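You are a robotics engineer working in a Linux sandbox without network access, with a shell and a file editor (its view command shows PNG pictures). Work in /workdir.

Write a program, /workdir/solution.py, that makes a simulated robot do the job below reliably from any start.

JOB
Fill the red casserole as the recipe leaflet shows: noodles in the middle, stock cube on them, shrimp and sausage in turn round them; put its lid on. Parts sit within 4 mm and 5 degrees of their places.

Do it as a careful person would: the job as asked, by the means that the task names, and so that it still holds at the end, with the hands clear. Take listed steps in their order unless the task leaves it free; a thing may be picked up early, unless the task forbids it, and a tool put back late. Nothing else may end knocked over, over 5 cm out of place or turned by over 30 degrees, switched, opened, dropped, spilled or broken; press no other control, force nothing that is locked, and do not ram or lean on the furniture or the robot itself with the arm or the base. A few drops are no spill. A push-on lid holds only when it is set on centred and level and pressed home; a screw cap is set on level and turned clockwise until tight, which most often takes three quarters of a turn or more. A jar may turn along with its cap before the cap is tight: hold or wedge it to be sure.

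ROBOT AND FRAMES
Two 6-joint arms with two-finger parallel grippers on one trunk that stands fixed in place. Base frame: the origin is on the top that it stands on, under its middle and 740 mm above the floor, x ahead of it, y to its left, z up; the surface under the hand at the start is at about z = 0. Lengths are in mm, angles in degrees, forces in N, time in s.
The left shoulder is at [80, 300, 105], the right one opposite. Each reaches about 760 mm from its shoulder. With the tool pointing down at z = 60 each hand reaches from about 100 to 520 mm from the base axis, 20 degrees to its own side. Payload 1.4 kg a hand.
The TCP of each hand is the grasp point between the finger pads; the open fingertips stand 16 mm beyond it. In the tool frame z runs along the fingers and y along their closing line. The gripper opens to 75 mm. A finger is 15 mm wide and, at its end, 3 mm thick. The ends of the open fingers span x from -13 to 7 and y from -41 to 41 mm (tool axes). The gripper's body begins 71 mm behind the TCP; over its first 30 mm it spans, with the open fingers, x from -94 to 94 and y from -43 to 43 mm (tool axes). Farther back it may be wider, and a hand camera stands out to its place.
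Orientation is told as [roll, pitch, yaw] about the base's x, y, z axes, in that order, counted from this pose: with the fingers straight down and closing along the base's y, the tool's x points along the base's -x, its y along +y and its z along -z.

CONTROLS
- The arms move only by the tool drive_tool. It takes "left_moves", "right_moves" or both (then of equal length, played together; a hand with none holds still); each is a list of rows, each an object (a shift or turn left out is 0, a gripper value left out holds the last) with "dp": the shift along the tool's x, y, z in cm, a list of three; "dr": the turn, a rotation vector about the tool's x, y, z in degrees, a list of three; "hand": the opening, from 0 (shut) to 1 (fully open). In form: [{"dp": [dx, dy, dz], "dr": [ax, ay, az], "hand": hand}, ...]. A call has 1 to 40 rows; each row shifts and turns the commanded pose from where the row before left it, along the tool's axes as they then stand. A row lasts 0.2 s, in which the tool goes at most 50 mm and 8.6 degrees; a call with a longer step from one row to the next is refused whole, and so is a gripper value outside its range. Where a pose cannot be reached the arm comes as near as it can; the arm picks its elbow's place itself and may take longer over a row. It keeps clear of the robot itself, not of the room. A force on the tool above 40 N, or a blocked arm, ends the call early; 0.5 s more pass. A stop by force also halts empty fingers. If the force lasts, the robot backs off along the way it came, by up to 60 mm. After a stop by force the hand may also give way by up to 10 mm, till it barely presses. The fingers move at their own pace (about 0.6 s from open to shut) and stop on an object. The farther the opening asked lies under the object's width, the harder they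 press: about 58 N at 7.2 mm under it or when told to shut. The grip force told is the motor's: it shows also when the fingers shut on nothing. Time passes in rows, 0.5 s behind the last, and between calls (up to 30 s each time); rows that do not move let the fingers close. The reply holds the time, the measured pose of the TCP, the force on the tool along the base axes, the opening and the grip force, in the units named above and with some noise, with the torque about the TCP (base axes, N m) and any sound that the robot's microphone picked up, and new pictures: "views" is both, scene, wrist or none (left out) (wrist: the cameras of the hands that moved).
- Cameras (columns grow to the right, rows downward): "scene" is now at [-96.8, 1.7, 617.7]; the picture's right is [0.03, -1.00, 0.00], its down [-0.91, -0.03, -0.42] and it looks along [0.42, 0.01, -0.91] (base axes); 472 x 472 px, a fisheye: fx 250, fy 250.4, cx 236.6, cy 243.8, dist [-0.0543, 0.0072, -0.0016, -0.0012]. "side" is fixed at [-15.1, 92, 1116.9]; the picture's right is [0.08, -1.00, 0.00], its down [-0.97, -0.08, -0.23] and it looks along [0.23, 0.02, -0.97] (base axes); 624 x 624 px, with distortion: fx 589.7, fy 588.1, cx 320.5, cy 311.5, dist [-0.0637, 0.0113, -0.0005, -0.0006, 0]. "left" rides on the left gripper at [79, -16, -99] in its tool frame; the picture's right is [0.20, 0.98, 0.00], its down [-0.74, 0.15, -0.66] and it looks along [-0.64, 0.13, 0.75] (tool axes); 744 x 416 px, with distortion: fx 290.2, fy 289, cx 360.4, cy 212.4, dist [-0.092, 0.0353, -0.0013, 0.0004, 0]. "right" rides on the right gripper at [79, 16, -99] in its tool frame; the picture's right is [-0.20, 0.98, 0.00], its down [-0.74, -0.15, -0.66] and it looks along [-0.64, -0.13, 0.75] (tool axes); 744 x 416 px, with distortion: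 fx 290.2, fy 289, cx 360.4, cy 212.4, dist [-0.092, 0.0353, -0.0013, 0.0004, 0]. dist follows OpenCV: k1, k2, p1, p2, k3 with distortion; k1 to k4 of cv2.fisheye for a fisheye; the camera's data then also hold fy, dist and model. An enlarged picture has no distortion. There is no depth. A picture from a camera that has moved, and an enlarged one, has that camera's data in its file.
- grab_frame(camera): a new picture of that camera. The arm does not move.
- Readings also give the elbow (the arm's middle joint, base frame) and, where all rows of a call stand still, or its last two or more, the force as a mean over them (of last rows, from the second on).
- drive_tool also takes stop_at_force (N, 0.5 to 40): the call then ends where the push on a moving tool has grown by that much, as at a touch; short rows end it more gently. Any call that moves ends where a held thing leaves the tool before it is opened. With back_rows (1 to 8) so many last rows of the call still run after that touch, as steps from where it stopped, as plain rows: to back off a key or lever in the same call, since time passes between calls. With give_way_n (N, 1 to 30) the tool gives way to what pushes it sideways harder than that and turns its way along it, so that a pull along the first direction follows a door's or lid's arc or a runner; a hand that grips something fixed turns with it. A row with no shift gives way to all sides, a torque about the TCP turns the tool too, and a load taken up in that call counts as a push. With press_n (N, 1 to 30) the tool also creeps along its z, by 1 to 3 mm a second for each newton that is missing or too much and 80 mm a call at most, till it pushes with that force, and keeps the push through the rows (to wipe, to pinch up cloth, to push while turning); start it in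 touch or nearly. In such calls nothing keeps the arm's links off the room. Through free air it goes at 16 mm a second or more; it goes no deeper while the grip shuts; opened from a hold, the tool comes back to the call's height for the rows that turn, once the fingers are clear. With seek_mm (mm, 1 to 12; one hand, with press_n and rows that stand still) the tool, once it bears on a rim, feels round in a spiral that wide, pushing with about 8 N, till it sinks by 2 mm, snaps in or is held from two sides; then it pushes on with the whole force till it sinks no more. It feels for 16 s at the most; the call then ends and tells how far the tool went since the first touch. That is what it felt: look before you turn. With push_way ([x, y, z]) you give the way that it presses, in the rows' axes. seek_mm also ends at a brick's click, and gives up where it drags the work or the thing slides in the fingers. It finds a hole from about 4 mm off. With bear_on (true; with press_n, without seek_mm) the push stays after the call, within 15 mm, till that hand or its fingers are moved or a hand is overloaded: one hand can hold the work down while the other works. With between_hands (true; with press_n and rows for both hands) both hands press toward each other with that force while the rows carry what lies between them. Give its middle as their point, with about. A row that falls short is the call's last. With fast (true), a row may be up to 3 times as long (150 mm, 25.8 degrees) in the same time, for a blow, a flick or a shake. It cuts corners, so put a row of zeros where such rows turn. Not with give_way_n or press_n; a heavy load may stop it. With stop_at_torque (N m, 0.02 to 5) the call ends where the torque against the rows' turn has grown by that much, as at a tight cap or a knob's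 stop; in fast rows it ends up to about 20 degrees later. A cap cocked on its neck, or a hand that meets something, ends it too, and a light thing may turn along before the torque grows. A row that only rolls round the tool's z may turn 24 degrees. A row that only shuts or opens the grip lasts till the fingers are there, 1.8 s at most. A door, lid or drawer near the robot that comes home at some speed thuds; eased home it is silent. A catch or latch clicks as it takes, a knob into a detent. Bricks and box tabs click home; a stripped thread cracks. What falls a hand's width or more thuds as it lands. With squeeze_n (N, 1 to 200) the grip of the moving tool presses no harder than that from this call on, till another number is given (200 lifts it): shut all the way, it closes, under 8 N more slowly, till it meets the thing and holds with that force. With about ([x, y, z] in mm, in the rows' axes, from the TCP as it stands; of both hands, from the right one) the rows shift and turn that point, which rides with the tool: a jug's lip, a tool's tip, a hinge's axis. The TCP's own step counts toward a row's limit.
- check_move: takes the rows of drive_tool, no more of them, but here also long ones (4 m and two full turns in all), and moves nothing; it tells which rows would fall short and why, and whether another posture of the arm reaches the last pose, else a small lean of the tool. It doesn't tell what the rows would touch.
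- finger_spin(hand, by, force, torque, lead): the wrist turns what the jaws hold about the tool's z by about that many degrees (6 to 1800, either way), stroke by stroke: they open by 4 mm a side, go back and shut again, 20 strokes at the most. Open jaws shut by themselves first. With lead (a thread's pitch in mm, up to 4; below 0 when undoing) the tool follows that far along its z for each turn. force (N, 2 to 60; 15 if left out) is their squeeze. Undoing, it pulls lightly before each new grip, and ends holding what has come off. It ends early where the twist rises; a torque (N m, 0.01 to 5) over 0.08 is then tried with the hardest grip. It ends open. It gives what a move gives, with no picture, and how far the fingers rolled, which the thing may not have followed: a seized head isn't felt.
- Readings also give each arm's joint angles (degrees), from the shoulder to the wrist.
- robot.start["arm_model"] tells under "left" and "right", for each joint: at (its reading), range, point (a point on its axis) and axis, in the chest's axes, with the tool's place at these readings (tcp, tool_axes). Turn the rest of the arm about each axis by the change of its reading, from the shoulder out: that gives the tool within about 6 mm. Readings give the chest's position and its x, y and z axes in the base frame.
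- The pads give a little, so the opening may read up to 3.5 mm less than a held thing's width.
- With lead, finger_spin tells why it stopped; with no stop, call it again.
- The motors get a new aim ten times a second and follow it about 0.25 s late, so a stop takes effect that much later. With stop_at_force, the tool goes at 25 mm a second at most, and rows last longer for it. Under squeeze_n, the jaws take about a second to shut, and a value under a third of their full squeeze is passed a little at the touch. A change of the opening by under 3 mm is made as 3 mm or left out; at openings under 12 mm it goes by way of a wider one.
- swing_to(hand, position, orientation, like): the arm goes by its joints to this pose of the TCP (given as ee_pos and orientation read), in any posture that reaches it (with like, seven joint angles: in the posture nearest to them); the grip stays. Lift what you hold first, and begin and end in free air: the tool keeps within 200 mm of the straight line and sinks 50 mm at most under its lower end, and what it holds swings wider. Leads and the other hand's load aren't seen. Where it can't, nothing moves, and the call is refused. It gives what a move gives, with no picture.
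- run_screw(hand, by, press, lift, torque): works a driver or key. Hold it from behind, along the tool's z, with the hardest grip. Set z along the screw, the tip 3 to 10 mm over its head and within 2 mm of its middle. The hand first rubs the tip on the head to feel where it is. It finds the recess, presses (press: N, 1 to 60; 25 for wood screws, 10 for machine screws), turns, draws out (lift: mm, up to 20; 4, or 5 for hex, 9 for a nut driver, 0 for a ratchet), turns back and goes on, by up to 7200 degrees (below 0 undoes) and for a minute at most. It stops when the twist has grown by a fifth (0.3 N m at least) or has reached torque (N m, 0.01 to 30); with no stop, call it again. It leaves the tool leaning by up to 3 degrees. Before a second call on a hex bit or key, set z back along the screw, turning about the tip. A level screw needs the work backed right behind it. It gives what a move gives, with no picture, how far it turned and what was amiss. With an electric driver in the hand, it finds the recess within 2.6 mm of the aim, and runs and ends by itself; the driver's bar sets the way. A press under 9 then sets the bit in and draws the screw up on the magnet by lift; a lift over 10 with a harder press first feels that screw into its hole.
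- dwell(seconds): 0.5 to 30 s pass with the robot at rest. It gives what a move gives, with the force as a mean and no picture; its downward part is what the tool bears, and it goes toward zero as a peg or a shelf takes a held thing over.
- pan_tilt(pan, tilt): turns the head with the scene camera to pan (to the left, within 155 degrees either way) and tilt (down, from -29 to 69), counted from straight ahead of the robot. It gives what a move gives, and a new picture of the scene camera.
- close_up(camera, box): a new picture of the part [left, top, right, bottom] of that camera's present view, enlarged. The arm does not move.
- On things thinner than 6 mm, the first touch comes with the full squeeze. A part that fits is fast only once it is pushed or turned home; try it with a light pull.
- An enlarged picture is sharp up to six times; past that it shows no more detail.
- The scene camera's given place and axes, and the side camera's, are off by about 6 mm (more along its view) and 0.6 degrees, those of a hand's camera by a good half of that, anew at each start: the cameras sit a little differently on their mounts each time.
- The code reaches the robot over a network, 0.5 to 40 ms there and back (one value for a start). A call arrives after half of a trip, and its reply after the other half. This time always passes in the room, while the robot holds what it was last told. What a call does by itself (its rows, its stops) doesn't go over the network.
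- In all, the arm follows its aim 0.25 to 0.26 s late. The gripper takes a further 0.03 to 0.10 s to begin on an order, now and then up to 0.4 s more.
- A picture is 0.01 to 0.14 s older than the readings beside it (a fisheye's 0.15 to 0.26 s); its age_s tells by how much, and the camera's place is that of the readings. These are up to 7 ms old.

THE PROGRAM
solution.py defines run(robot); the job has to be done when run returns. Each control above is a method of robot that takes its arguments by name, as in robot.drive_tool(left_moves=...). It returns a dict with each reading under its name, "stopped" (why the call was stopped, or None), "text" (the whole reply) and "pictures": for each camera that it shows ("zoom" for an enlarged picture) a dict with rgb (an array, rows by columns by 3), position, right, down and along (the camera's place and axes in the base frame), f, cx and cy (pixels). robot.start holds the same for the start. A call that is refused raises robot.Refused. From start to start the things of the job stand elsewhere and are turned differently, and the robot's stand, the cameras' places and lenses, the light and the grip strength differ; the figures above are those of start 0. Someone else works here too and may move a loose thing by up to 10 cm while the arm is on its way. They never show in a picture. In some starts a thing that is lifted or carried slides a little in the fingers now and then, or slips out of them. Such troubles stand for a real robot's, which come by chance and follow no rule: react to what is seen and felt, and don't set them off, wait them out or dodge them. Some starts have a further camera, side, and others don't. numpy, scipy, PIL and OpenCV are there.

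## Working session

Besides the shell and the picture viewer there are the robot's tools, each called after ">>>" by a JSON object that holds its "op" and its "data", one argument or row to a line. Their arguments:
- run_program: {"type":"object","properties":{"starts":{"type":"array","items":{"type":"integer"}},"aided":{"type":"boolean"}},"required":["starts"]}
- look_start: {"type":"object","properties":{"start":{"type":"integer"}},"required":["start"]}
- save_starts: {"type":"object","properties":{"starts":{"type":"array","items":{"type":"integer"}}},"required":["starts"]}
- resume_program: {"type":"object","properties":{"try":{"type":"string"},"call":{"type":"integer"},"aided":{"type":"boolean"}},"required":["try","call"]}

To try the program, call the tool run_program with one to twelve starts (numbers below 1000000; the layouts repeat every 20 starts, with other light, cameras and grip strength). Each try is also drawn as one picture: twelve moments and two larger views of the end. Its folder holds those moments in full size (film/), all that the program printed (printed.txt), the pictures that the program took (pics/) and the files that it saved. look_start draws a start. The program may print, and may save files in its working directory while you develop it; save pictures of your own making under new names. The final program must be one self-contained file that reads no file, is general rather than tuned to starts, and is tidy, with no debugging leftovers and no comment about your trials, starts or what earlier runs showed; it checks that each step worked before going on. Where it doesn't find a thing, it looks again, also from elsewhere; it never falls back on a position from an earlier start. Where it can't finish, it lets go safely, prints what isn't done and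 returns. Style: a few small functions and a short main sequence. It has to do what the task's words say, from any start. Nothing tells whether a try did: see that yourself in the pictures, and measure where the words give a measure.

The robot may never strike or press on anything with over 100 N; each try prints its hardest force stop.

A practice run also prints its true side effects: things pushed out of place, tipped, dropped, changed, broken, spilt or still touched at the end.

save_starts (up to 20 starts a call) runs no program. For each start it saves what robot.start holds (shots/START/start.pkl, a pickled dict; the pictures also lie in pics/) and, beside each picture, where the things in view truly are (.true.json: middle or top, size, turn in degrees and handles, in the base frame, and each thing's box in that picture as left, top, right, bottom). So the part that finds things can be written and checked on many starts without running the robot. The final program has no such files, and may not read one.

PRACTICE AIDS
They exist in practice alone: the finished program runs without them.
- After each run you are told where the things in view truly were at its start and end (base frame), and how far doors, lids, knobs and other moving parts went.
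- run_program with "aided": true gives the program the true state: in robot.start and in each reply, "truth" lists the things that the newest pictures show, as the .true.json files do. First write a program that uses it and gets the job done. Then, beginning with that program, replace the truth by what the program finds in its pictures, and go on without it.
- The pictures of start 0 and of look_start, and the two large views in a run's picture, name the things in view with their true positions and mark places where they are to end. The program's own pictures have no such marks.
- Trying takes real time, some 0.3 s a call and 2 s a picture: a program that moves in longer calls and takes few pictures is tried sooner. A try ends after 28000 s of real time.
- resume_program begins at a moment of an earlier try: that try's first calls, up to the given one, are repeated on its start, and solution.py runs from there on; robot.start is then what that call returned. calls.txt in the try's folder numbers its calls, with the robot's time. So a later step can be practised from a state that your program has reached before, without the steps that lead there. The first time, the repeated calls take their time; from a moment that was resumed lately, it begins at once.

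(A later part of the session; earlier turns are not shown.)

>>> {"op": "run_program", "data": {
  "starts": [0,1,2,3,5,8,14,19],
  "aided": true
}}

```text
start 0: the program ran to its end; ended at 1839 s after 1350 calls; force stops 1, the hardest at 40 N; side effects: none; picture: runs/021_start0/film.png
truly, at the start (base frame, mm): red casserole middle [271.0, 150.0, 34.0], turned -90.0 degrees; boiled shrimp middle [155.0, -26.0, 16.0], turned -69.0 degrees; smoked sausage chunk middle [89.0, -162.0, 17.0], turned -84.0 degrees; boiled shrimp middle [121.0, -96.0, 16.0], turned 137.0 degrees; smoked sausage chunk middle [212.0, -174.0, 23.0], turned -115.0 degrees; boiled shrimp middle [211.0, -24.0, 16.0], turned 91.0 degrees; smoked sausage chunk middle [311.0, -167.0, 23.0], turned 121.0 degrees; boiled shrimp middle [215.0, -99.0, 16.0], turned 171.0 degrees; smoked sausage chunk middle [273.0, -97.0, 23.0], turned -4.0 degrees; half noodle block middle [571.0, -150.0, 12.0], turned 147.0 degrees; half noodle block middle [363.0, -69.0, 21.0], turned -111.0 degrees; stock cube middle [365.0, -204.0, 11.0], turned 9.0 degrees; casserole lid middle [247.0, 407.0, 29.0], turned 87.0 degrees; three-armed spreader middle [369.0, -285.0, 14.0], turned -90.0 degrees; steel skewer middle [383.0, -407.0, 70.0], turned -90.0 degrees; green pepper square middle [277.0, -316.0, 11.0], turned -81.0 degrees
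truly, at the end (base frame, mm): red casserole middle [271.0, 150.0, 34.0], turned -90.0 degrees; boiled shrimp middle [243.0, 225.0, 12.0], turned -4.0 degrees; smoked sausage chunk middle [342.0, 119.0, 19.0], turned -165.0 degrees; boiled shrimp middle [193.0, 121.0, 12.0], turned 86.0 degrees; smoked sausage chunk middle [298.0, 221.0, 19.0], turned -14.0 degrees; boiled shrimp middle [346.0, 179.0, 12.0], turned -95.0 degrees; smoked sausage chunk middle [239.0, 77.0, 19.0], turned -90.0 degrees; boiled shrimp middle [297.0, 73.0, 12.0], turned 176.0 degrees; smoked sausage chunk middle [198.0, 178.0, 19.0], turned -45.0 degrees; half noodle block middle [272.0, 172.0, 17.0], turned 91.0 degrees; half noodle block middle [270.0, 125.0, 17.0], turned -88.0 degrees; stock cube middle [268.0, 148.0, 39.0], turned 0.0 degrees; casserole lid middle [271.0, 152.0, 89.0], turned 39.0 degrees; steel skewer middle [383.0, -407.0, 70.0], turned -90.0 degrees; steel skewer middle [382.0, -452.0, 70.0], turned -90.0 degrees; steel skewer middle [382.0, -494.0, 70.0], turned -90.0 degrees
 20.3
[1209 1647]   down [ 0.3 -0.1  0.4 -0.1 -0.5  0.3] error [0. 0. 0.]
[1217 1656] no0.22 no0.32 sh0.56 sh0.49 sh0.28 sh0.43 sa0.18 sa0.22 sa0.54 sa0.40
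[1218 1656]  move stock cube [220. -41.  19.] right 28 -> [225. -39.  22.] 64.0
[1221 1666]   size stock cube [ 0.9 -0.5 -0.9] 0.97
[1227 1675]   hover stock cube False [ 0.1  0.5  0.5  0.  -0.   0.2] tilt 0.0 q 0.93 cost 9 tool 12.0
[1237 1687]   grip 20.2 of 21.0 left [ -1.8   2.1 -10.5  -0.8  -2.8  -0. ]
[1240 1696]   held [ 2.4 -0.3 -1.7 -3.7 -2.1 -1.4] 0.73 20.2
[1240 1696]   ring [ 0.2 -0.1  0.3  0.   0.  -0. ] 61
[1245 1704]   down [-0.8  0.6 -1.   0.6  1.1 -0.3] error [0. 0. 0.]
[1251 1718]   ring [ 0.7  0.2 -0.3 -0.1 -0.1  0.1] 106
[1267 1723] no0.26 no0.41 sh0.58 sh0.45 sh0.33 sh0.42 sa0.16 sa0.22 sa0.56 sa0.41 st0.65
[1267 1723]  lid None
[1272 1723]  move lid [240. 410.  52.] left 5 -> [265. 156. 110.] 0.0
[1275 1731]   size lid [1.4 4.4 0. ] 0.96
[1280 1740]   hover lid False [ 0.1 -0.  -1.2 -0.   0.   3.7] tilt 0.0 q 0.61 cost 5 tool 12.0
[1284 1744]   grip 35.4 of 34.0 left [ 0.2 -0.1 -0.1  0.1  1.   0.1]
[1287 1751]   held [-6.3 -0.5  2.6 -0.3  2.2  0.1] 0.72 35.1
[1287 1751]   SLID
[1287 1751]   ring [-0.8  0.2 -0.1 -0.   0.   0.3] 50
[1301 1764]   down [-2.2  0.5  9.   0.2 -0.4 -0.1] error [0. 0. 0.]
[1302 1765] STOP stopped in row 1 (left hand): the force on the tool passed its limit at 40 N (the readings are from after the stop); the commanded pose is now the measured one [] [-34.1   0.8 110.9  59.6   0.6  -0.9] [-34.5  -1.8 108.8  62.7  -1.3  -1.8]
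[1302 1765] Looking again: the left arm was stopped: stopped in row 1 (left hand): the force on the tool passed its limit at 40 N (the readings are from after the stop); the commanded pose is now the measured one
[1307 1777]  lid (array([-0.3, -2.9,  0.1]), np.float64(0.7468073456024702))
[1309 1782]  move lid [264. 154. 112.] left 9 -> [265. 156. 110.] 0.0
[1312 1787]   size lid [-0.5  2.3  0. ] 0.86
[1319 1796]   hover lid False [-0.5 -0.3  0.7 -0.  -0.   6.5] tilt 0.0 q 0.7 cost 8 tool 20.0
[1326 1803]   grip 35.1 of 34.0 left [-1.2  0.6  1.  -0.1  0.4  0.4]
[1329 1809]   held [-2.9  0.1  2.5  1.5  0.2 -0.8] 0.69 35.1
[1329 1809]   ring [ 0.3 -0.3  0.1 -0.  -0.1  0.3] 43
[1343 1823]   down [-0.2 -0.5  2.3 -0.  -0.  -0.2] error [-1.   2.4  2.5]
[1349 1834]  lid (array([-0.1,  0.6,  0.1]), np.float64(0.8074329076198182))
[1349 1834] The casserole is filled and its lid is on.
[1350 1839] cpu 165 pot [264.6 156.4   0. ] -90.16564601179685

start 1: the program ran to its end; ended at 1415 s after 1191 calls; force stops 0; side effects: none; picture: runs/021_start1/film.png
truly, at the start (base frame, mm): red casserole middle [262.0, 102.0, 34.0], turned -92.0 degrees; boiled shrimp middle [123.0, -67.0, 16.0], turned -131.0 degrees; smoked sausage chunk middle [114.0, -202.0, 23.0], turned -20.0 degrees; boiled shrimp middle [150.0, -149.0, 16.0], turned 8.0 degrees; smoked sausage chunk middle [210.0, -220.0, 23.0], turned -42.0 degrees; boiled shrimp middle [214.0, -86.0, 16.0], turned 88.0 degrees; smoked sausage chunk middle [442.0, -235.0, 14.0], turned 156.0 degrees; boiled shrimp middle [210.0, -147.0, 16.0], turned -95.0 degrees; smoked sausage chunk middle [308.0, -213.0, 23.0], turned -177.0 degrees; half noodle block middle [293.0, -116.0, 21.0], turned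 -5.0 degrees; half noodle block middle [375.0, -118.0, 21.0], turned 1.0 degrees; stock cube middle [482.0, -177.0, 10.0], turned 177.0 degrees; casserole lid middle [307.0, 358.0, 29.0], turned -92.0 degrees; three-armed spreader middle [369.0, -335.0, 14.0], turned -90.0 degrees; green pepper square middle [277.0, -304.0, 11.0], turned -90.0 degrees; steel skewer middle [383.0, -457.0, 70.0], turned -90.0 degrees
truly, at the end (base frame, mm): red casserole middle [216.0, 77.0, 34.0], turned -91.0 degrees; boiled shrimp middle [242.0, 0.0, 12.0], turned 175.0 degrees; smoked sausage chunk middle [287.0, 47.0, 19.0], turned 132.0 degrees; boiled shrimp middle [140.0, 53.0, 12.0], turned 84.0 degrees; smoked sausage chunk middle [147.0, 109.0, 19.0], turned -77.0 degrees; boiled shrimp middle [296.0, 103.0, 12.0], turned -96.0 degrees; smoked sausage chunk middle [247.0, 147.0, 19.0], turned -101.0 degrees; boiled shrimp middle [191.0, 154.0, 12.0], turned -6.0 degrees; smoked sausage chunk middle [185.0, 7.0, 19.0], turned -27.0 degrees; half noodle block middle [218.0, 54.0, 17.0], turned -86.0 degrees; half noodle block middle [215.0, 101.0, 17.0], turned -87.0 degrees; stock cube middle [217.0, 79.0, 39.0], turned 88.0 degrees; casserole lid middle [217.0, 79.0, 89.0], turned -171.0 degrees; steel skewer middle [383.0, -457.0, 70.0], turned -90.0 degrees; steel skewer middle [382.0, -502.0, 70.0], turned -90.0 degrees; pepper jar middle [231.0, 525.0, 40.0], turned -65.0 degrees
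3 -0.1 -0.   0.1] 95
[1023 1205] no0.89 no0.77 sh0.58 sh0.41 sh0.60 sh0.59 sa0.25 sa0.26 sa0.26 sa0.25 st1.36
[1024 1205]  move stock cube [210.  79.  38.] left 9 -> [210.  74.  38.] 0.0
[1026 1210]   size stock cube [-0.3 -0.4  1.3] 0.89
[1033 1222]   hover stock cube True [-0.   0.2 -0.5  0.   0.   0.6] tilt 0.0 q 0.89 cost 30 tool 12.0
[1037 1227]   grip 20.5 of 21.0 left [-1.7  0.1  1.3 -1.3 -1.  -0.6]
[1040 1235]   held [-0.2  0.2 -0.5 -0.2 -0.3  0.5] 0.99 20.5
[1048 1243]   down [ 1.2  0.4  0.2 -0.1 -0.2 -0.2] error [-0.3 -0.2  0.1]
[1054 1255]   ring [ 0.7 -0.2  0.6 -0.1 -0.1  0.2] 94
[1069 1260] no0.91 no0.79 sh0.67 sh0.29 sh0.61 sh0.58 sa0.26 sa0.25 sa0.28 sa0.25
[1070 1260]  move stock cube [ 334. -127.   19.] right 28 -> [ 270. -102.   22.] 64.0
[1072 1267]   size stock cube [0.4 0.3 0.1] 0.97
[1077 1280]   hover stock cube True [ 0.  -0.3  1.7 -0.   0.  -0.5] tilt 0.0 q 0.94 cost 28 tool 28.0
[1085 1287]   grip 20.5 of 21.0 left [-1.6  0.4  0.4 -0.2  0.3  0. ]
[1088 1296]   held [ 1.5  0.6 -1.2  1.1  2.2 -0.2] 0.98 20.5
[1095 1304]   down [-0.5  0.5  0.3 -0.1 -0.2 -0.4] error [0. 0. 0.]
[1103 1311] no0.91 no0.79 sh0.67 sh0.29 sh0.61 sh0.58 sa0.26 sa0.25 sa0.28 sa0.25
[1104 1311]  move stock cube [ 273. -104.   18.] right 7 -> [210.  74.  38.] 0.0
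[1107 1318]   size stock cube [-0.4  0.2  0.2] 0.95
[1113 1329]   hover stock cube False [ 0.1 -0.1  2.  -0.  -0.  -0.5] tilt 0.0 q 0.93 cost 7 tool 12.0
[1121 1337]   grip 20.3 of 21.0 left [-0.2  1.1  0.5  0.3  0.2  0.1]
[1124 1343]   held [-2.1 -4.   0.3  3.2  0.  -3.6] 0.78 20.3
[1124 1343]   ring [ 0.7 -0.5  0.5 -0.   0.   0. ] 58
[1134 1354]   down [-0.2  0.5  1.4 -0.3 -0.7 -0. ] error [0. 0. 0.]
[1140 1361]   ring [ 0.1 -0.6  0.5 -0.1  0.   0.1] 95
[1156 1366] no0.84 no0.85 sh0.44 sh0.68 sh0.59 sh0.43 sa0.46 sa0.17 sa0.24 sa0.30 st0.45
[1156 1366]  lid None
[1161 1366]  move lid [300. 350.  52.] left 4 -> [210.  74. 110.] 0.0
[1163 1372]   size lid [2.8 4.  0. ] 0.99
[1168 1381]   hover lid False [-0.1  0.   0.5  0.   0.  -3.7] tilt 0.0 q 0.66 cost 4 tool 12.0
[1172 1385]   grip 35.1 of 34.0 left [ 0.1 -0.2  0.1 -0.2  0.7 -0.1]
[1175 1392]   held [-4.7 -0.8  3.5 -0.8  0.5  0.3] 0.76 35.1
[1175 1392]   ring [ 0.5 -0.2  0.   0.  -0.  -0.3] 59
[1184 1401]   down [-0.8 -1.5  1.8  0.1  0.1 -0.1] error [0. 0. 0.]
[1190 1411]  lid (array([1. , 1. , 0.1]), np.float64(0.807984999801139))
[1190 1411] The casserole is filled and its lid is on.
[1191 1415] cpu 157 pot [209.9  73.8   0. ] -91.61681843484088

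start 2: the program ran to its end; ended at 1272 s after 981 calls; force stops 0; side effects: none; picture: runs/021_start2/film.png
truly, at the start (base frame, mm): red casserole middle [371.0, 150.0, 34.0], turned -90.0 degrees; boiled shrimp middle [260.0, -5.0, 16.0], turned -146.0 degrees; smoked sausage chunk middle [240.0, -59.0, 23.0], turned -89.0 degrees; boiled shrimp middle [412.0, -147.0, 16.0], turned 133.0 degrees; smoked sausage chunk middle [324.0, -165.0, 23.0], turned -40.0 degrees; boiled shrimp middle [324.0, -31.0, 16.0], turned 90.0 degrees; smoked sausage chunk middle [664.0, -184.0, 14.0], turned -123.0 degrees; boiled shrimp middle [326.0, -106.0, 16.0], turned 170.0 degrees; smoked sausage chunk middle [614.0, -68.0, 14.0], turned 61.0 degrees; half noodle block middle [404.0, -58.0, 21.0], turned -3.0 degrees; half noodle block middle [486.0, -58.0, 21.0], turned 3.0 degrees; stock cube middle [481.0, -189.0, 19.0], turned 160.0 degrees; casserole lid middle [382.0, 401.0, 29.0], turned -89.0 degrees; green pepper square middle [377.0, -316.0, 11.0], turned -81.0 degrees; green pepper square middle [377.0, -254.0, 11.0], turned -90.0 degrees; small wooden board middle [376.0, -285.0, 3.0], turned -90.0 degrees
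truly, at the end (base frame, mm): red casserole middle [371.0, 150.0, 34.0], turned -90.0 degrees; boiled shrimp middle [447.0, 177.0, 12.0], turned -96.0 degrees; smoked sausage chunk middle [443.0, 122.0, 19.0], turned -54.0 degrees; boiled shrimp middle [294.0, 124.0, 12.0], turned 86.0 degrees; smoked sausage chunk middle [342.0, 80.0, 19.0], turned -50.0 degrees; boiled shrimp middle [343.0, 227.0, 12.0], turned -4.0 degrees; smoked sausage chunk middle [664.0, -184.0, 14.0], turned -123.0 degrees; boiled shrimp middle [397.0, 73.0, 12.0], turned 174.0 degrees; smoked sausage chunk middle [399.0, 222.0, 19.0], turned 118.0 degrees; half noodle block middle [373.0, 173.0, 17.0], turned 88.0 degrees; half noodle block middle [372.0, 126.0, 17.0], turned -92.0 degrees; stock cube middle [481.0, -189.0, 19.0], turned 160.0 degrees; casserole lid middle [306.0, 428.0, 29.0], turned -89.0 degrees; sausage round middle [253.0, -316.0, 17.0], turned -90.0 degrees; skewer stand middle [331.0, -450.0, 78.0], turned -90.0 degrees; green pepper square middle [315.0, -316.0, 11.0], turned -99.0 degrees
19]   grip 33.1 of 33.4 left [-0.7 -2.2 -0.9 -0.4 -0.7 -0.1]
[780 1125]   held [ 0.  -1.1 -0.3 -1.2 -0.3 -0. ] 0.97 33.2
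[780 1125]   ring [-0.2 -2.  -0.4  0.   0.   0. ] 35
[785 1132]   down [ 0.4  0.3 -0.6  0.4 -0.6  0.2] error [ 0.1  0.  -0.7]
[791 1141]   ring [-0.3 -0.3  0.   0.1  0.   0. ] 94
[805 1146] no0.47 no0.43 sh0.65 sh0.48 sh0.57 sh0.28 sa0.24 sa0.13 sa0.42
[805 1146] Looking again: the sausage is out of reach
[811 1153]   ring [ 0.4 -0.   0.3  0.1 -0.   0.1] 97
[821 1158] no0.45 no0.46 sh0.52 sh0.47 sh0.55 sh0.29 sa0.28 sa0.16 sa0.41
[821 1158] Looking again: the sausage is out of reach
[827 1164]   ring [ 0.6 -0.1  0.4  0.1 -0.   0.1] 98
[837 1170] no0.45 no0.45 sh0.48 sh0.46 sh0.55 sh0.29 sa0.26 sa0.15 sa0.41
[837 1170] Looking again: the sausage is out of reach
[843 1176]   ring [0.4 0.  0.3 0.1 0.  0.1] 99
[853 1181] no0.45 no0.44 sh0.48 sh0.46 sh0.53 sh0.29 sa0.27 sa0.14 sa0.42
[853 1181] Looking again: the sausage is out of reach
[859 1187]   ring [0.5 0.5 0.1 0.1 0.  0.1] 98
[869 1193] no0.44 no0.44 sh0.49 sh0.45 sh0.54 sh0.27 sa0.27 sa0.13 sa0.41
[869 1193] Looking again: the sausage is out of reach
[875 1199]   ring [0.5 0.  0.3 0.1 0.1 0.1] 98
[885 1204] no0.44 no0.45 sh0.48 sh0.40 sh0.51 sh0.28 sa0.28 sa0.17 sa0.36
[885 1204] Looking again: the sausage is out of reach
[891 1210]   ring [ 0.7  0.1  0.3  0.1 -0.   0.1] 98
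[901 1216] no0.45 no0.48 sh0.49 sh0.44 sh0.56 sh0.30 sa0.28 sa0.13 sa0.43
[901 1216] Looking again: the sausage is out of reach
[907 1222]   ring [0.6 0.  0.3 0.1 0.1 0.1] 101
[917 1227] no0.46 no0.46 sh0.49 sh0.45 sh0.56 sh0.28 sa0.27 sa0.11 sa0.41
[917 1227] Looking again: the sausage is out of reach
[923 1233]   ring [ 0.4 -0.3  0.2  0.1  0.1  0.1] 98
[933 1238] no0.46 no0.45 sh0.46 sh0.45 sh0.54 sh0.27 sa0.26 sa0.11 sa0.39
[933 1238] Looking again: the sausage is out of reach
[939 1244]   ring [ 0.6 -0.   0.5  0.1  0.1  0.1] 99
[949 1249] no0.46 no0.47 sh0.53 sh0.48 sh0.61 sh0.35 sa0.30 sa0.14 sa0.46
[949 1249] Looking again: the sausage is out of reach
[955 1255]   ring [ 0.7 -0.1  0.4  0.1  0.1  0.1] 99
[965 1260] no0.46 no0.46 sh0.53 sh0.47 sh0.56 sh0.28 sa0.26 sa0.09 sa0.40
[965 1260] Looking again: the sausage is out of reach
[971 1266]   ring [0.5 0.3 0.5 0.1 0.  0.2] 97
[981 1272] no0.45 no0.47 sh0.47 sh0.44 sh0.55 sh0.28 sa0.23 sa0.11 sa0.36
[981 1272] Looking again: the sausage is out of reach
[981 1272] Not done: the sausage is out of reach
[981 1272] cpu 122 pot [382.9 153.9   0. ] -89.9042928593759

start 3: the program ran to its end; ended at 1683 s after 1193 calls; force stops 0; side effects: none; picture: runs/021_start3/film.png
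truly, at the start (base frame, mm): red casserole middle [249.0, 39.0, 34.0], turned -90.0 degrees; boiled shrimp middle [120.0, -128.0, 14.0], turned -79.0 degrees; smoked sausage chunk middle [151.0, -282.0, 23.0], turned 28.0 degrees; boiled shrimp middle [129.0, -199.0, 16.0], turned -64.0 degrees; smoked sausage chunk middle [224.0, -265.0, 23.0], turned -40.0 degrees; boiled shrimp middle [224.0, -131.0, 16.0], turned 90.0 degrees; smoked sausage chunk middle [214.0, -203.0, 23.0], turned 36.0 degrees; boiled shrimp middle [542.0, -242.0, 7.0], turned 30.0 degrees; smoked sausage chunk middle [342.0, -269.0, 23.0], turned 1.0 degrees; half noodle block middle [304.0, -158.0, 21.0], turned -3.0 degrees; half noodle block middle [385.0, -145.0, 21.0], turned -172.0 degrees; stock cube middle [480.0, -270.0, 10.0], turned 9.0 degrees; casserole lid middle [280.0, 294.0, 29.0], turned -86.0 degrees; three-armed spreader middle [369.0, -385.0, 14.0], turned -90.0 degrees; green pepper square middle [277.0, -354.0, 11.0], turned -90.0 degrees; small wooden board middle [276.0, -385.0, 3.0], turned -90.0 degrees
truly, at the end (base frame, mm): red casserole middle [250.0, 38.0, 34.0], turned -90.0 degrees; boiled shrimp middle [174.0, 10.0, 12.0], turned 85.0 degrees; smoked sausage chunk middle [151.0, -282.0, 23.0], turned 28.0 degrees; boiled shrimp middle [116.0, -204.0, 13.0], turned -84.0 degrees; smoked sausage chunk middle [224.0, -265.0, 23.0], turned -40.0 degrees; boiled shrimp middle [301.0, -108.0, 16.0], turned -4.0 degrees; smoked sausage chunk middle [214.0, -203.0, 23.0], turned 36.0 degrees; boiled shrimp middle [542.0, -242.0, 7.0], turned 30.0 degrees; smoked sausage chunk middle [342.0, -269.0, 23.0], turned 1.0 degrees; half noodle block middle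 [249.0, 11.0, 17.0], turned -91.0 degrees; half noodle block middle [252.0, 57.0, 17.0], turned 89.0 degrees; stock cube middle [480.0, -270.0, 10.0], turned 9.0 degrees; casserole lid middle [280.0, 294.0, 29.0], turned -86.0 degrees; pepper jar middle [231.0, 475.0, 40.0], turned -65.0 degrees; steel skewer middle [383.0, -507.0, 70.0], turned -90.0 degrees; green pepper square middle [215.0, -416.0, 11.0], turned -99.0 degrees
[ 0.9  0.3 -0.5 -0.   0.   0.1] 93
[1057 1489] sh0.44 no1.25 no0.67
[1057 1489]  push left [ -0. -45.] 3.2 7.0
[1077 1525]   ring [-0.2 -1.   0.2 -0.1  0.1  0.8] 97
[1085 1530] sh0.33 no1.34 no0.88
[1086 1530]  move noodle block [249.  59.  15.] left 1401 -> [247.  73.  17.] 0.0
[1088 1535]   size noodle block [-0.2 -0.9 -0.2] 0.64
[1088 1535] Looking again: the noodle block is out of reach
[1096 1547]   ring [ 0.4 -0.5  0.2 -0.1  0.1  0.7] 94
[1100 1552] sh0.32 no1.35 no0.92
[1101 1552]  move noodle block [249.  59.  15.] right 1396 -> [247.  73.  17.] 0.0
[1103 1557]   size noodle block [ 1.6 -1.6 -0.2] 0.65
[1103 1557] Looking again: the noodle block is out of reach
[1110 1567]   ring [ 0.3 -0.3  0.2 -0.   0.1  0.8] 98
[1114 1571] sh0.33 no1.35 no0.92
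[1115 1571]  move noodle block [249.  59.  14.] left 1390 -> [ 165. -140.   21.] 0.0
[1117 1576]   size noodle block [-0.3 -1.  -0.1] 0.66
[1117 1576] Looking again: the noodle block is out of reach
[1125 1588]   ring [ 0.1 -0.5  0.2 -0.1  0.1  0.7] 98
[1129 1592] sh0.31 no1.34 no0.93
[1131 1592]  move noodle block [249.  59.  14.] right 1383 -> [247.  73.  17.] 0.0
[1133 1597]   size noodle block [ 1.3 -1.3 -0.1] 0.66
[1133 1597] Looking again: the noodle block is out of reach
[1140 1607]   ring [ 0.2 -0.9  0.4 -0.1  0.1  0.7] 94
[1144 1612] sh0.34 no1.36 no0.89
[1146 1612]  move noodle block [249.  59.  14.] left 1468 -> [247.  73.  17.] 0.0
[1148 1616]   size noodle block [-0.4 -0.8 -0.1] 0.66
[1148 1616] Looking again: the noodle block is out of reach
[1156 1628]   ring [-0.1 -1.   0.2 -0.1  0.2  0.7] 99
[1160 1632] sh0.34 no1.39 no0.94
[1161 1632]  move noodle block [249.  59.  14.] right 1455 -> [247.  73.  17.] 0.0
[1163 1638]   size noodle block [ 1.5 -0.7 -0.1] 0.66
[1163 1638] Looking again: the noodle block is out of reach
[1170 1648]   ring [ 0.4 -0.7  0.3 -0.1  0.1  0.7] 96
[1174 1652] sh0.37 no1.33 no0.91
[1175 1652]  move noodle block [249.  59.  14.] left 1369 -> [247.  73.  17.] 0.0
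[1177 1657]   size noodle block [-0.4 -1.4 -0.1] 0.67
[1177 1657] Looking again: the noodle block is out of reach
[1185 1669]   ring [ 0.5 -0.5  0.4 -0.1  0.1  0.7] 93
[1189 1673] sh0.35 no1.37 no0.95
[1190 1673]  move noodle block [249.  59.  14.] right 1438 -> [247.  73.  17.] 0.0
[1192 1678]   size noodle block [ 1.2 -0.7 -0.1] 0.66
[1192 1678] Looking again: the noodle block is out of reach
[1192 1678] Not done: the noodle block is out of reach
[1193 1683] cpu 142 pot [246.9  40.2   0. ] -89.63314208625134

start 5: the program ran to its end; ended at 1309 s after 869 calls; force stops 1, the hardest at 40 N; side effects: none; picture: runs/021_start5/film.png
truly, at the start (base frame, mm): red casserole middle [313.0, 150.0, 34.0], turned -93.0 degrees; boiled shrimp middle [174.0, -18.0, 16.0], turned -124.0 degrees; smoked sausage chunk middle [163.0, -202.0, 18.0], turned 8.0 degrees; boiled shrimp middle [546.0, -139.0, 7.0], turned -165.0 degrees; smoked sausage chunk middle [243.0, -182.0, 23.0], turned 69.0 degrees; boiled shrimp middle [264.0, -25.0, 16.0], turned 90.0 degrees; smoked sausage chunk middle [330.0, -159.0, 23.0], turned 10.0 degrees; boiled shrimp middle [266.0, -100.0, 16.0], turned 170.0 degrees; smoked sausage chunk middle [386.0, -181.0, 23.0], turned 177.0 degrees; half noodle block middle [344.0, -52.0, 21.0], turned -3.0 degrees; half noodle block middle [426.0, -52.0, 21.0], turned 3.0 degrees; stock cube middle [479.0, -195.0, 14.0], turned -164.0 degrees; casserole lid middle [366.0, 398.0, 29.0], turned -90.0 degrees; three-armed spreader middle [419.0, -285.0, 14.0], turned -90.0 degrees; steel skewer middle [433.0, -407.0, 70.0], turned -90.0 degrees; green pepper square middle [327.0, -316.0, 11.0], turned -81.0 degrees
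truly, at the end (base frame, mm): red casserole middle [313.0, 150.0, 34.0], turned -93.0 degrees; boiled shrimp middle [394.0, 176.0, 12.0], turned -118.0 degrees; smoked sausage chunk middle [162.0, -201.0, 18.0], turned 7.0 degrees; boiled shrimp middle [335.0, 72.0, 12.0], turned 172.0 degrees; smoked sausage chunk middle [244.0, -182.0, 23.0], turned 69.0 degrees; boiled shrimp middle [289.0, 228.0, 12.0], turned -6.0 degrees; smoked sausage chunk middle [341.0, 214.0, 19.0], turned 108.0 degrees; boiled shrimp middle [237.0, 126.0, 12.0], turned 83.0 degrees; smoked sausage chunk middle [387.0, -181.0, 23.0], turned 177.0 degrees; half noodle block middle [314.0, 169.0, 17.0], turned 84.0 degrees; half noodle block middle [312.0, 122.0, 17.0], turned -96.0 degrees; stock cube middle [477.0, -197.0, 13.0], turned -168.0 degrees; casserole lid middle [366.0, 398.0, 29.0], turned -90.0 degrees; skewer stand middle [281.0, -450.0, 78.0], turned -90.0 degrees; sausage round middle [203.0, -316.0, 17.0], turned -90.0 degrees; steel skewer middle [433.0, -407.0, 70.0], turned -90.0 degrees
6] tilt 0.0 q 0.84 cost 38 tool 0.0
[681 1056]   grip 38.6 of 42.3 left [ 0.8  0.3  0.1 -0.1  0.1  0.3]
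[684 1061]   held [ 2.2 -0.3 -0.9 -0.4 -1.6  0.2] 0.68 38.6
[690 1068]   down [ 0.   0.4  0.2 -0.2 -0.1 -0.1] error [0. 0. 0.]
[698 1076] no0.38 no0.49 sh0.57 sh0.43 sh0.69
[699 1076]  move shrimp [239. -96.  17.] left 22 -> [339.  71.  12.] 0.0
[702 1085]   size shrimp [ 2.6 -0.2  0.2] 0.87
[713 1101]   hover shrimp False [ 0.4  0.2 -1.5  0.  -0.   0.4] tilt 0.0 q 0.72 cost 21 tool 41.0
[727 1116]   grip 38.8 of 41.1 left [-0.8 -3.3 -0.1 -0.4 -0.3  0. ]
[730 1122]   held [ 1.   0.5  0.3 -0.6 -1.2 -2.4] 0.61 38.8
[730 1122]   ring [-0.3  1.3 -0.1  0.  -0.  -0. ] 42
[743 1136]   down [-0.7  0.4 -0.4 -0.8  0.4  0.2] error [0. 0. 0.]
[749 1147]   ring [ 0.3 -2.  -0.3  0.1  0.1 -0.5] 111
[760 1152] no0.46 no0.53 sh0.53 sh0.43 sh0.66 sh0.55
[761 1152]  move sausage [ 331. -162.   23.] right 11 -> [349. 218.  19.] 0.0
[764 1161]   size sausage [-1.   2.1  0. ] 0.98
[775 1178]   hover sausage False [-0.1  0.2 -2.4  0.   0.  -0.9] tilt 0.0 q 0.77 cost 11 tool 41.0
[782 1186]   grip 32.3 of 33.4 left [ 0.   0.1  0.3 -0.3 -0.2  0.2]
[785 1194]   held [ 0.  -0.8  0.6 -1.4 -0.2 -0. ] 0.99 32.3
[785 1194]   ring [ 1.6  0.4  0.3  0.  -0.  -0. ] 26
[799 1210]   down [-5.3  1.8 -6.   0.2  0.8  0.1] error [0. 0. 0.]
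[806 1223]   ring [ 0.9  0.4 -0.1 -0.  -0.1 -0.2] 88
[808 1226]   ring [ 0.8 -0.4  0.1 -0.  -0.1  0. ] 67
[819 1232] no0.49 no0.44 sh0.63 sh0.65 sh0.45 sa1.53
[819 1232] Looking again: the shrimp is out of reach
[825 1245]   ring [ 1.1 -0.2  0.9  0.2 -0.  -0.7] 101
[833 1250] no0.65 no0.69 sh0.57 sh0.45 sh0.69 sa1.53 sh0.87
[834 1250]  move shrimp [394. 170.  13.] left 25 -> [394. 172.  12.] 0.0
[836 1254]   size shrimp [-0.1 -1.  -0.1] 0.89
[848 1273]   hover shrimp False [-0.3  0.1 -2.9 -0.   0.   0.3] tilt 0.0 q 0.59 cost 23 tool 41.0
[861 1286]   grip 36.2 of 41.1 left [-1.8 -4.2 -0.5 -0.7  0.6 -0.4]
[862 1288] STOP stopped in row 5 (left hand): the held thing left the tool; the commanded pose is now the measured one [] [-26.2  -3.9 109.4  41.3 -31.  -27.9] [-29.2   3.  124.7  24.1 -27.1 -32.9]
[862 1288] Looking again: the left arm was stopped: stopped in row 5 (left hand): the held thing left the tool; the commanded pose is now the measured one
[862 1288] Not done: the left arm was stopped: stopped in row 5 (left hand): the held thing left the tool; the commanded pose is now the measured one
[869 1309] cpu 190 pot [315.8 148.9   0. ] -93.16513420082931

start 8: the program ran to its end; ended at 1291 s after 830 calls; force stops 1, the hardest at 40 N; side effects: none; picture: runs/021_start8/film.png
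truly, at the start (base frame, mm): red casserole middle [271.0, 150.0, 34.0], turned -90.0 degrees; boiled shrimp middle [167.0, -33.0, 16.0], turned -70.0 degrees; smoked sausage chunk middle [110.0, -167.0, 18.0], turned -107.0 degrees; boiled shrimp middle [162.0, -95.0, 16.0], turned 10.0 degrees; smoked sausage chunk middle [233.0, -132.0, 23.0], turned 77.0 degrees; boiled shrimp middle [224.0, -31.0, 16.0], turned 90.0 degrees; smoked sausage chunk middle [524.0, -158.0, 14.0], turned -28.0 degrees; boiled shrimp middle [465.0, -126.0, 7.0], turned -107.0 degrees; smoked sausage chunk middle [379.0, -179.0, 23.0], turned -151.0 degrees; half noodle block middle [304.0, -58.0, 21.0], turned -3.0 degrees; half noodle block middle [390.0, -29.0, 21.0], turned 20.0 degrees; stock cube middle [217.0, -192.0, 19.0], turned -88.0 degrees; casserole lid middle [285.0, 406.0, 29.0], turned -88.0 degrees; three-armed spreader middle [369.0, -285.0, 14.0], turned -90.0 degrees; steel skewer middle [383.0, -407.0, 70.0], turned -90.0 degrees; green pepper square middle [277.0, -316.0, 11.0], turned -81.0 degrees
truly, at the end (base frame, mm): red casserole middle [242.0, 159.0, 34.0], turned -91.0 degrees; boiled shrimp middle [165.0, 134.0, 12.0], turned 82.0 degrees; smoked sausage chunk middle [110.0, -167.0, 18.0], turned -107.0 degrees; boiled shrimp middle [162.0, -95.0, 16.0], turned 10.0 degrees; smoked sausage chunk middle [233.0, -131.0, 23.0], turned 77.0 degrees; boiled shrimp middle [216.0, 238.0, 12.0], turned -8.0 degrees; smoked sausage chunk middle [524.0, -158.0, 14.0], turned -28.0 degrees; boiled shrimp middle [465.0, -126.0, 7.0], turned -107.0 degrees; smoked sausage chunk middle [379.0, -179.0, 23.0], turned -151.0 degrees; half noodle block middle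 [243.0, 147.0, 17.0], turned 85.0 degrees; half noodle block middle [232.0, 195.0, 16.0], turned 85.0 degrees; stock cube middle [217.0, -191.0, 19.0], turned -88.0 degrees; casserole lid middle [285.0, 406.0, 29.0], turned -88.0 degrees; steel skewer middle [383.0, -407.0, 70.0], turned -90.0 degrees; steel skewer middle [382.0, -452.0, 70.0], turned -90.0 degrees; steel skewer middle [382.0, -494.0, 70.0], turned -90.0 degrees
 block [ 0.4 -0.2 -0.2] 0.66
[661 1027]   hover noodle block False [ 0.1  0.2 -0.6 -0.  -0.   0.4] tilt 0.0 q 0.7 cost 864 tool 20.0
[667 1036]   hover noodle block False [-0.1  0.1  0.4 -0.   0.  -0.1] tilt 0.0 q 0.69 cost 835 tool 20.0
[674 1047]   hover noodle block False [-0.3  0.   0.4  0.  -0.   0.1] tilt 0.0 q 0.68 cost 861 tool 20.0
[680 1055]   hover noodle block False [ 0.2  0.1  0.3 -0.  -0.   0.1] tilt 0.0 q 0.74 cost 945 tool 28.0
[680 1055] Looking again: the fingers have no room beside the noodle block
[688 1070]   ring [ 0.4 -0.9  0.2 -0.2  0.   0.1] 93
[693 1075] sh0.41 sh0.25 no3.70 no2.23
[694 1075]  move noodle block [243. 152.  15.] right 890 -> [300. -47.  21.] 0.0
[696 1081]   size noodle block [ 0.2 -0.2 -0.2] 0.66
[708 1102]   hover noodle block False [ -0.7  -0.1  -3.6 -24.2   0.3   0.3] tilt 24.0 q 0.48 cost 835 tool 12.0
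[720 1119]   hover noodle block False [ 0.6 -0.1  1.3  7.1 -1.1 -0.3] tilt 17.0 q 0.53 cost 674 tool 4.0
[730 1134]   hover noodle block False [ 0.8  0.1 -0.8 -3.6 -0.8  0.6] tilt 21.0 q 0.37 cost 812 tool 5.0
[730 1134] Looking again: the noodle block is not where it was
[739 1152]   ring [-0.3 -0.8  0.5 -0.2  0.   0. ] 96
[744 1158] sh0.65 sh0.20 no3.95 no3.73
[744 1158]  push right [ 0. 45.] 11.2 7.0
[763 1188]   ring [-0.2 -0.2  0.3 -0.2 -0.   0.1] 74
[772 1194] sh0.79 sh0.16 no3.92 no2.63
[773 1194]  move noodle block [244. 154.  17.] left 1229 -> [243. 134.  17.] 0.0
[776 1202]   size noodle block [ 0.6  0.1 -0.2] 0.63
[782 1212]   hover noodle block False [ 0.1  0.2 -1.3 -0.  -0.   0.4] tilt 0.0 q 0.69 cost 1300 tool 12.0
[788 1220]   hover noodle block False [ 0.  -0.1 -0.2 -0.  -0.   0.1] tilt 0.0 q 0.7 cost 1217 tool 20.0
[794 1229]   hover noodle block False [-0.  -0.  -0.5 -0.   0.  -0.1] tilt 0.0 q 0.7 cost 1204 tool 20.0
[800 1238]   hover noodle block False [-0.2  0.1  0.7 -0.  -0.  -0. ] tilt 0.0 q 0.73 cost 1249 tool 28.0
[800 1238] Looking again: the fingers have no room beside the noodle block
[808 1253]   ring [ 0.  -0.9  0.2 -0.2 -0.   0. ] 101
[813 1259] sh0.60 sh0.18 no3.99 no2.72
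[814 1259]  move noodle block [244. 154.  15.] right 1192 -> [243. 134.  17.] 0.0
[816 1264]   size noodle block [ 0.3  0.2 -0.2] 0.68
[828 1282]   hover noodle block False [-0.5  0.3 -1.  -0.   0.   0.3] tilt 0.0 q 0.57 cost 1313 tool 20.0
[828 1282] Looking again: the noodle block is out of reach
[828 1282] Not done: the noodle block is out of reach
[830 1291] cpu 136 pot [243.8 166.9   0. ] -91.53073279157545

start 14: the program ran to its end; ended at 1415 s after 941 calls; force stops 0; side effects: none; picture: runs/021_start14/film.png
truly, at the start (base frame, mm): red casserole middle [298.0, 47.0, 34.0], turned -93.0 degrees; boiled shrimp middle [165.0, -205.0, 11.0], turned 83.0 degrees; smoked sausage chunk middle [161.0, -289.0, 18.0], turned 154.0 degrees; boiled shrimp middle [525.0, -275.0, 7.0], turned 177.0 degrees; smoked sausage chunk middle [258.0, -275.0, 23.0], turned 10.0 degrees; boiled shrimp middle [274.0, -131.0, 16.0], turned 90.0 degrees; smoked sausage chunk middle [340.0, -265.0, 23.0], turned 10.0 degrees; boiled shrimp middle [282.0, -196.0, 16.0], turned -127.0 degrees; smoked sausage chunk middle [406.0, -265.0, 23.0], turned 60.0 degrees; half noodle block middle [354.0, -158.0, 21.0], turned -3.0 degrees; half noodle block middle [436.0, -158.0, 21.0], turned 3.0 degrees; stock cube middle [561.0, -211.0, 10.0], turned 48.0 degrees; casserole lid middle [341.0, 298.0, 29.0], turned -89.0 degrees; three-armed spreader middle [419.0, -385.0, 14.0], turned -90.0 degrees; green pepper square middle [327.0, -354.0, 11.0], turned -90.0 degrees; small wooden board middle [326.0, -385.0, 3.0], turned -90.0 degrees
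truly, at the end (base frame, mm): red casserole middle [298.0, 46.0, 34.0], turned -93.0 degrees; boiled shrimp middle [231.0, 16.0, 12.0], turned -117.0 degrees; smoked sausage chunk middle [161.0, -289.0, 18.0], turned 154.0 degrees; boiled shrimp middle [320.0, -32.0, 12.0], turned 173.0 degrees; smoked sausage chunk middle [258.0, -275.0, 23.0], turned 10.0 degrees; boiled shrimp middle [209.0, 34.0, 12.0], turned 68.0 degrees; smoked sausage chunk middle [340.0, -265.0, 23.0], turned 10.0 degrees; boiled shrimp middle [378.0, 69.0, 12.0], turned -100.0 degrees; smoked sausage chunk middle [406.0, -265.0, 23.0], turned 60.0 degrees; half noodle block middle [299.0, 73.0, 17.0], turned -93.0 degrees; half noodle block middle [295.0, 27.0, 17.0], turned -93.0 degrees; stock cube middle [561.0, -211.0, 10.0], turned 48.0 degrees; casserole lid middle [341.0, 298.0, 29.0], turned -89.0 degrees; pepper jar middle [281.0, 475.0, 40.0], turned -65.0 degrees; cayenne jar middle [201.0, 475.0, 40.0], turned -90.0 degrees; sausage round middle [203.0, -416.0, 17.0], turned -90.0 degrees
hrimp False [-0.   0.  -0.2 -0.   0.  -0. ] tilt 0.0 q 0.6 cost 252 tool 0.0
[805 1206]   hover shrimp False [-0.   0.  -0.1 -0.   0.   0. ] tilt 0.0 q 0.6 cost 254 tool 0.0
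[805 1206] Looking again: the fingers have no room beside the shrimp
[813 1221]   ring [-0.   0.3  0.   0.1  0.2  0.3] 105
[820 1226] no0.96 no0.59 sh0.48 sh0.22 sh25.51 sh3.59
[821 1226]  move shrimp [210.  35.  13.] right 220 -> [ 225. -138.   16.] 0.0
[824 1233]   size shrimp [-1.  -1.4 -0.1] 0.53
[829 1242]   hover shrimp False [ 0.   0.  -0.8 -0.   0.  -0.5] tilt 0.0 q 0.61 cost 303 tool 12.0
[837 1254]   hover shrimp False [ 0.   0.  -0.4 -0.   0.  -0.1] tilt 0.0 q 0.61 cost 351 tool 12.0
[845 1266]   hover shrimp False [-0.1  0.1 -2.5  0.   0.   0.8] tilt 0.0 q 0.62 cost 345 tool 12.0
[851 1276]   hover shrimp False [ 0.1 -0.1  0.9 -0.  -0.  -1. ] tilt 0.0 q 0.61 cost 306 tool 0.0
[851 1276] Looking again: the fingers have no room beside the shrimp
[859 1290]   ring [ 0.2  0.  -0.2  0.1  0.2  0.3] 105
[866 1295] no1.06 no0.68 sh0.52 sh0.26 sh25.54 sh3.65
[867 1295]  move noodle block [295.  28.  14.] right 1347 -> [296.  15.  17.] 0.0
[870 1301]   size noodle block [-0.3  0.2 -0.1] 0.65
[876 1312]   hover noodle block False [ 0.1  0.   0.3 -0.  -0.  -0.1] tilt 0.0 q 0.7 cost 1409 tool 20.0
[882 1320]   hover noodle block False [-0.  -0.   0.2  0.   0.  -0. ] tilt 0.0 q 0.71 cost 1338 tool 20.0
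[888 1330]   hover noodle block False [ 0.  -0.  -0.3 -0.   0.   0. ] tilt 0.0 q 0.74 cost 1355 tool 20.0
[894 1339]   hover noodle block False [ 0.  -0.   0.2  0.  -0.  -0. ] tilt 0.0 q 0.72 cost 1328 tool 20.0
[894 1339] Looking again: the fingers have no room beside the noodle block
[902 1353]   ring [-0.2  0.2  0.1  0.1  0.2  0.3] 102
[909 1358] no1.00 no0.61 sh0.56 sh0.19 sh25.55 sh3.64
[910 1358]  move shrimp [210.  35.  13.] right 247 -> [ 225. -138.   16.] 0.0
[913 1364]   size shrimp [-0.6 -0.9 -0. ] 0.53
[919 1374]   hover shrimp False [-0.  -0.  -0.4 -0.   0.   0.3] tilt 0.0 q 0.62 cost 276 tool 0.0
[927 1386]   hover shrimp False [ 0.  -0.  -0.2 -0.   0.  -0.1] tilt 0.0 q 0.63 cost 265 tool 0.0
[933 1396]   hover shrimp False [ 0.   0.  -0.1 -0.   0.  -0. ] tilt 0.0 q 0.63 cost 269 tool 0.0
[939 1407]   hover shrimp False [-0.   0.  -0.1 -0.   0.  -0. ] tilt 0.0 q 0.63 cost 271 tool 0.0
[939 1407] Looking again: the fingers have no room beside the shrimp
[939 1407] Not done: the fingers have no room beside the shrimp
[941 1415] cpu 180 pot [297.8  47.8   0. ] -92.7831972358539

start 19: the program ran to its end; ended at 1371 s after 932 calls; force stops 0; side effects: none; picture: runs/021_start19/film.png
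truly, at the start (base frame, mm): red casserole middle [271.0, 150.0, 34.0], turned -90.0 degrees; boiled shrimp middle [343.0, -153.0, 16.0], turned -83.0 degrees; smoked sausage chunk middle [141.0, -213.0, 17.0], turned 174.0 degrees; boiled shrimp middle [141.0, -91.0, 16.0], turned 10.0 degrees; smoked sausage chunk middle [213.0, -214.0, 19.0], turned -11.0 degrees; boiled shrimp middle [203.0, -28.0, 16.0], turned 90.0 degrees; smoked sausage chunk middle [477.0, -124.0, 14.0], turned 105.0 degrees; boiled shrimp middle [206.0, -103.0, 16.0], turned 170.0 degrees; smoked sausage chunk middle [388.0, -63.0, 23.0], turned -62.0 degrees; half noodle block middle [284.0, -55.0, 21.0], turned -3.0 degrees; half noodle block middle [563.0, -144.0, 12.0], turned -82.0 degrees; stock cube middle [397.0, -180.0, 19.0], turned 54.0 degrees; casserole lid middle [316.0, 398.0, 29.0], turned -90.0 degrees; three-armed spreader middle [369.0, -285.0, 14.0], turned -90.0 degrees; steel skewer middle [383.0, -407.0, 70.0], turned -90.0 degrees; green pepper square middle [277.0, -316.0, 11.0], turned -81.0 degrees
truly, at the end (base frame, mm): red casserole middle [271.0, 150.0, 34.0], turned -90.0 degrees; boiled shrimp middle [343.0, -153.0, 16.0], turned -83.0 degrees; smoked sausage chunk middle [141.0, -213.0, 17.0], turned 174.0 degrees; boiled shrimp middle [141.0, -91.0, 16.0], turned 10.0 degrees; smoked sausage chunk middle [213.0, -214.0, 19.0], turned -11.0 degrees; boiled shrimp middle [203.0, -28.0, 16.0], turned 90.0 degrees; smoked sausage chunk middle [477.0, -124.0, 14.0], turned 105.0 degrees; boiled shrimp middle [193.0, 126.0, 12.0], turned 84.0 degrees; smoked sausage chunk middle [388.0, -63.0, 23.0], turned -62.0 degrees; half noodle block middle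 [262.0, 127.0, 17.0], turned 93.0 degrees; half noodle block middle [271.0, 174.0, 17.0], turned 92.0 degrees; stock cube middle [397.0, -180.0, 19.0], turned 54.0 degrees; casserole lid middle [316.0, 398.0, 29.0], turned -90.0 degrees; steel skewer middle [383.0, -407.0, 70.0], turned -90.0 degrees; steel skewer middle [382.0, -452.0, 70.0], turned -90.0 degrees; steel skewer middle [382.0, -494.0, 70.0], turned -90.0 degrees
7.] 0.0
[793 1158]   size noodle block [ 0.8  0.1 -0.1] 0.65
[801 1169]   hover noodle block False [ 0.2  0.3  0.8 -0.1 -0.   0.1] tilt 0.0 q 0.69 cost 1340 tool 20.0
[809 1181]   hover noodle block False [ 0.1 -0.2 -1.3  0.   0.  -0.1] tilt 0.0 q 0.54 cost 1249 tool 12.0
[816 1192]   hover noodle block False [-0.1  0.  -0.4 -0.   0.  -0. ] tilt 0.0 q 0.63 cost 1204 tool 12.0
[824 1205]   hover noodle block False [-0.   0.   0.6  0.  -0.  -0. ] tilt 0.0 q 0.6 cost 1226 tool 12.0
[824 1205] Looking again: the fingers have no room beside the noodle block
[832 1219]   ring [ 0.2 -0.5  2.7  0.1  0.   0.2] 103
[836 1224] no0.48 sh1.03 no2.32
[837 1224]  move noodle block [251. 128.  15.] left 1328 -> [285. -66.  21.] 0.0
[839 1228]   size noodle block [ 4.8 -2.  -0. ] 0.69
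[846 1237]   hover noodle block False [ 0.7  0.2 -0.2 -0.1 -0.   0.4] tilt 0.0 q 0.61 cost 602 tool 20.0
[852 1246]   hover noodle block False [-0.1  0.1  0.5  0.  -0.  -0.1] tilt 0.0 q 0.54 cost 494 tool 12.0
[859 1256]   hover noodle block False [-0.2  0.  -0.3 -0.   0.  -0. ] tilt 0.0 q 0.72 cost 505 tool 20.0
[866 1267]   hover noodle block False [ 0.1  0.   0.8  0.  -0.   0.1] tilt 0.0 q 0.6 cost 543 tool 12.0
[866 1267] Looking again: the fingers have no room beside the noodle block
[875 1280]   ring [ 0.2 -0.4  2.7  0.1  0.1  0.2] 103
[879 1284] no0.47 sh1.01 no2.37
[880 1284]  move noodle block [251. 129.  15.] right 1515 -> [261. 118.  17.] 0.0
[883 1291]   size noodle block [ 1.5 -0.1 -0.2] 0.66
[890 1301]   hover noodle block False [ 0.2  0.2  0.  -0.1 -0.   0.2] tilt 0.0 q 0.72 cost 1470 tool 20.0
[897 1313]   hover noodle block False [-0.   0.  -0.1  0.   0.  -0.1] tilt 0.0 q 0.68 cost 1367 tool 12.0
[904 1324]   hover noodle block False [ 0.1 -0.1 -0.1 -0.  -0.   0.2] tilt 0.0 q 0.73 cost 1383 tool 20.0
[910 1334]   hover noodle block False [-0.   0.1 -0.3  0.   0.  -0.2] tilt 0.0 q 0.62 cost 1324 tool 12.0
[910 1334] Looking again: the fingers have no room beside the noodle block
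[918 1348]   ring [-0.1 -0.3  2.6  0.1  0.1  0.2] 103
[922 1352] no0.48 sh1.05 no2.37
[923 1352]  move noodle block [251. 128.  15.] left 1304 -> [285. -66.  21.] 0.0
[925 1357]   size noodle block [ 4.9 -1.6  0. ] 0.68
[930 1364]   hover noodle block False [ 0.3  0.2  1.6 -0.  -0.   0.2] tilt 0.0 q 0.24 cost 711 tool 0.0
[930 1364] Looking again: the noodle block is not where it was
[930 1364] Not done: the noodle block is not where it was
[932 1371] cpu 116 pot [260.2 150.7   0. ] -89.41737686948096
```

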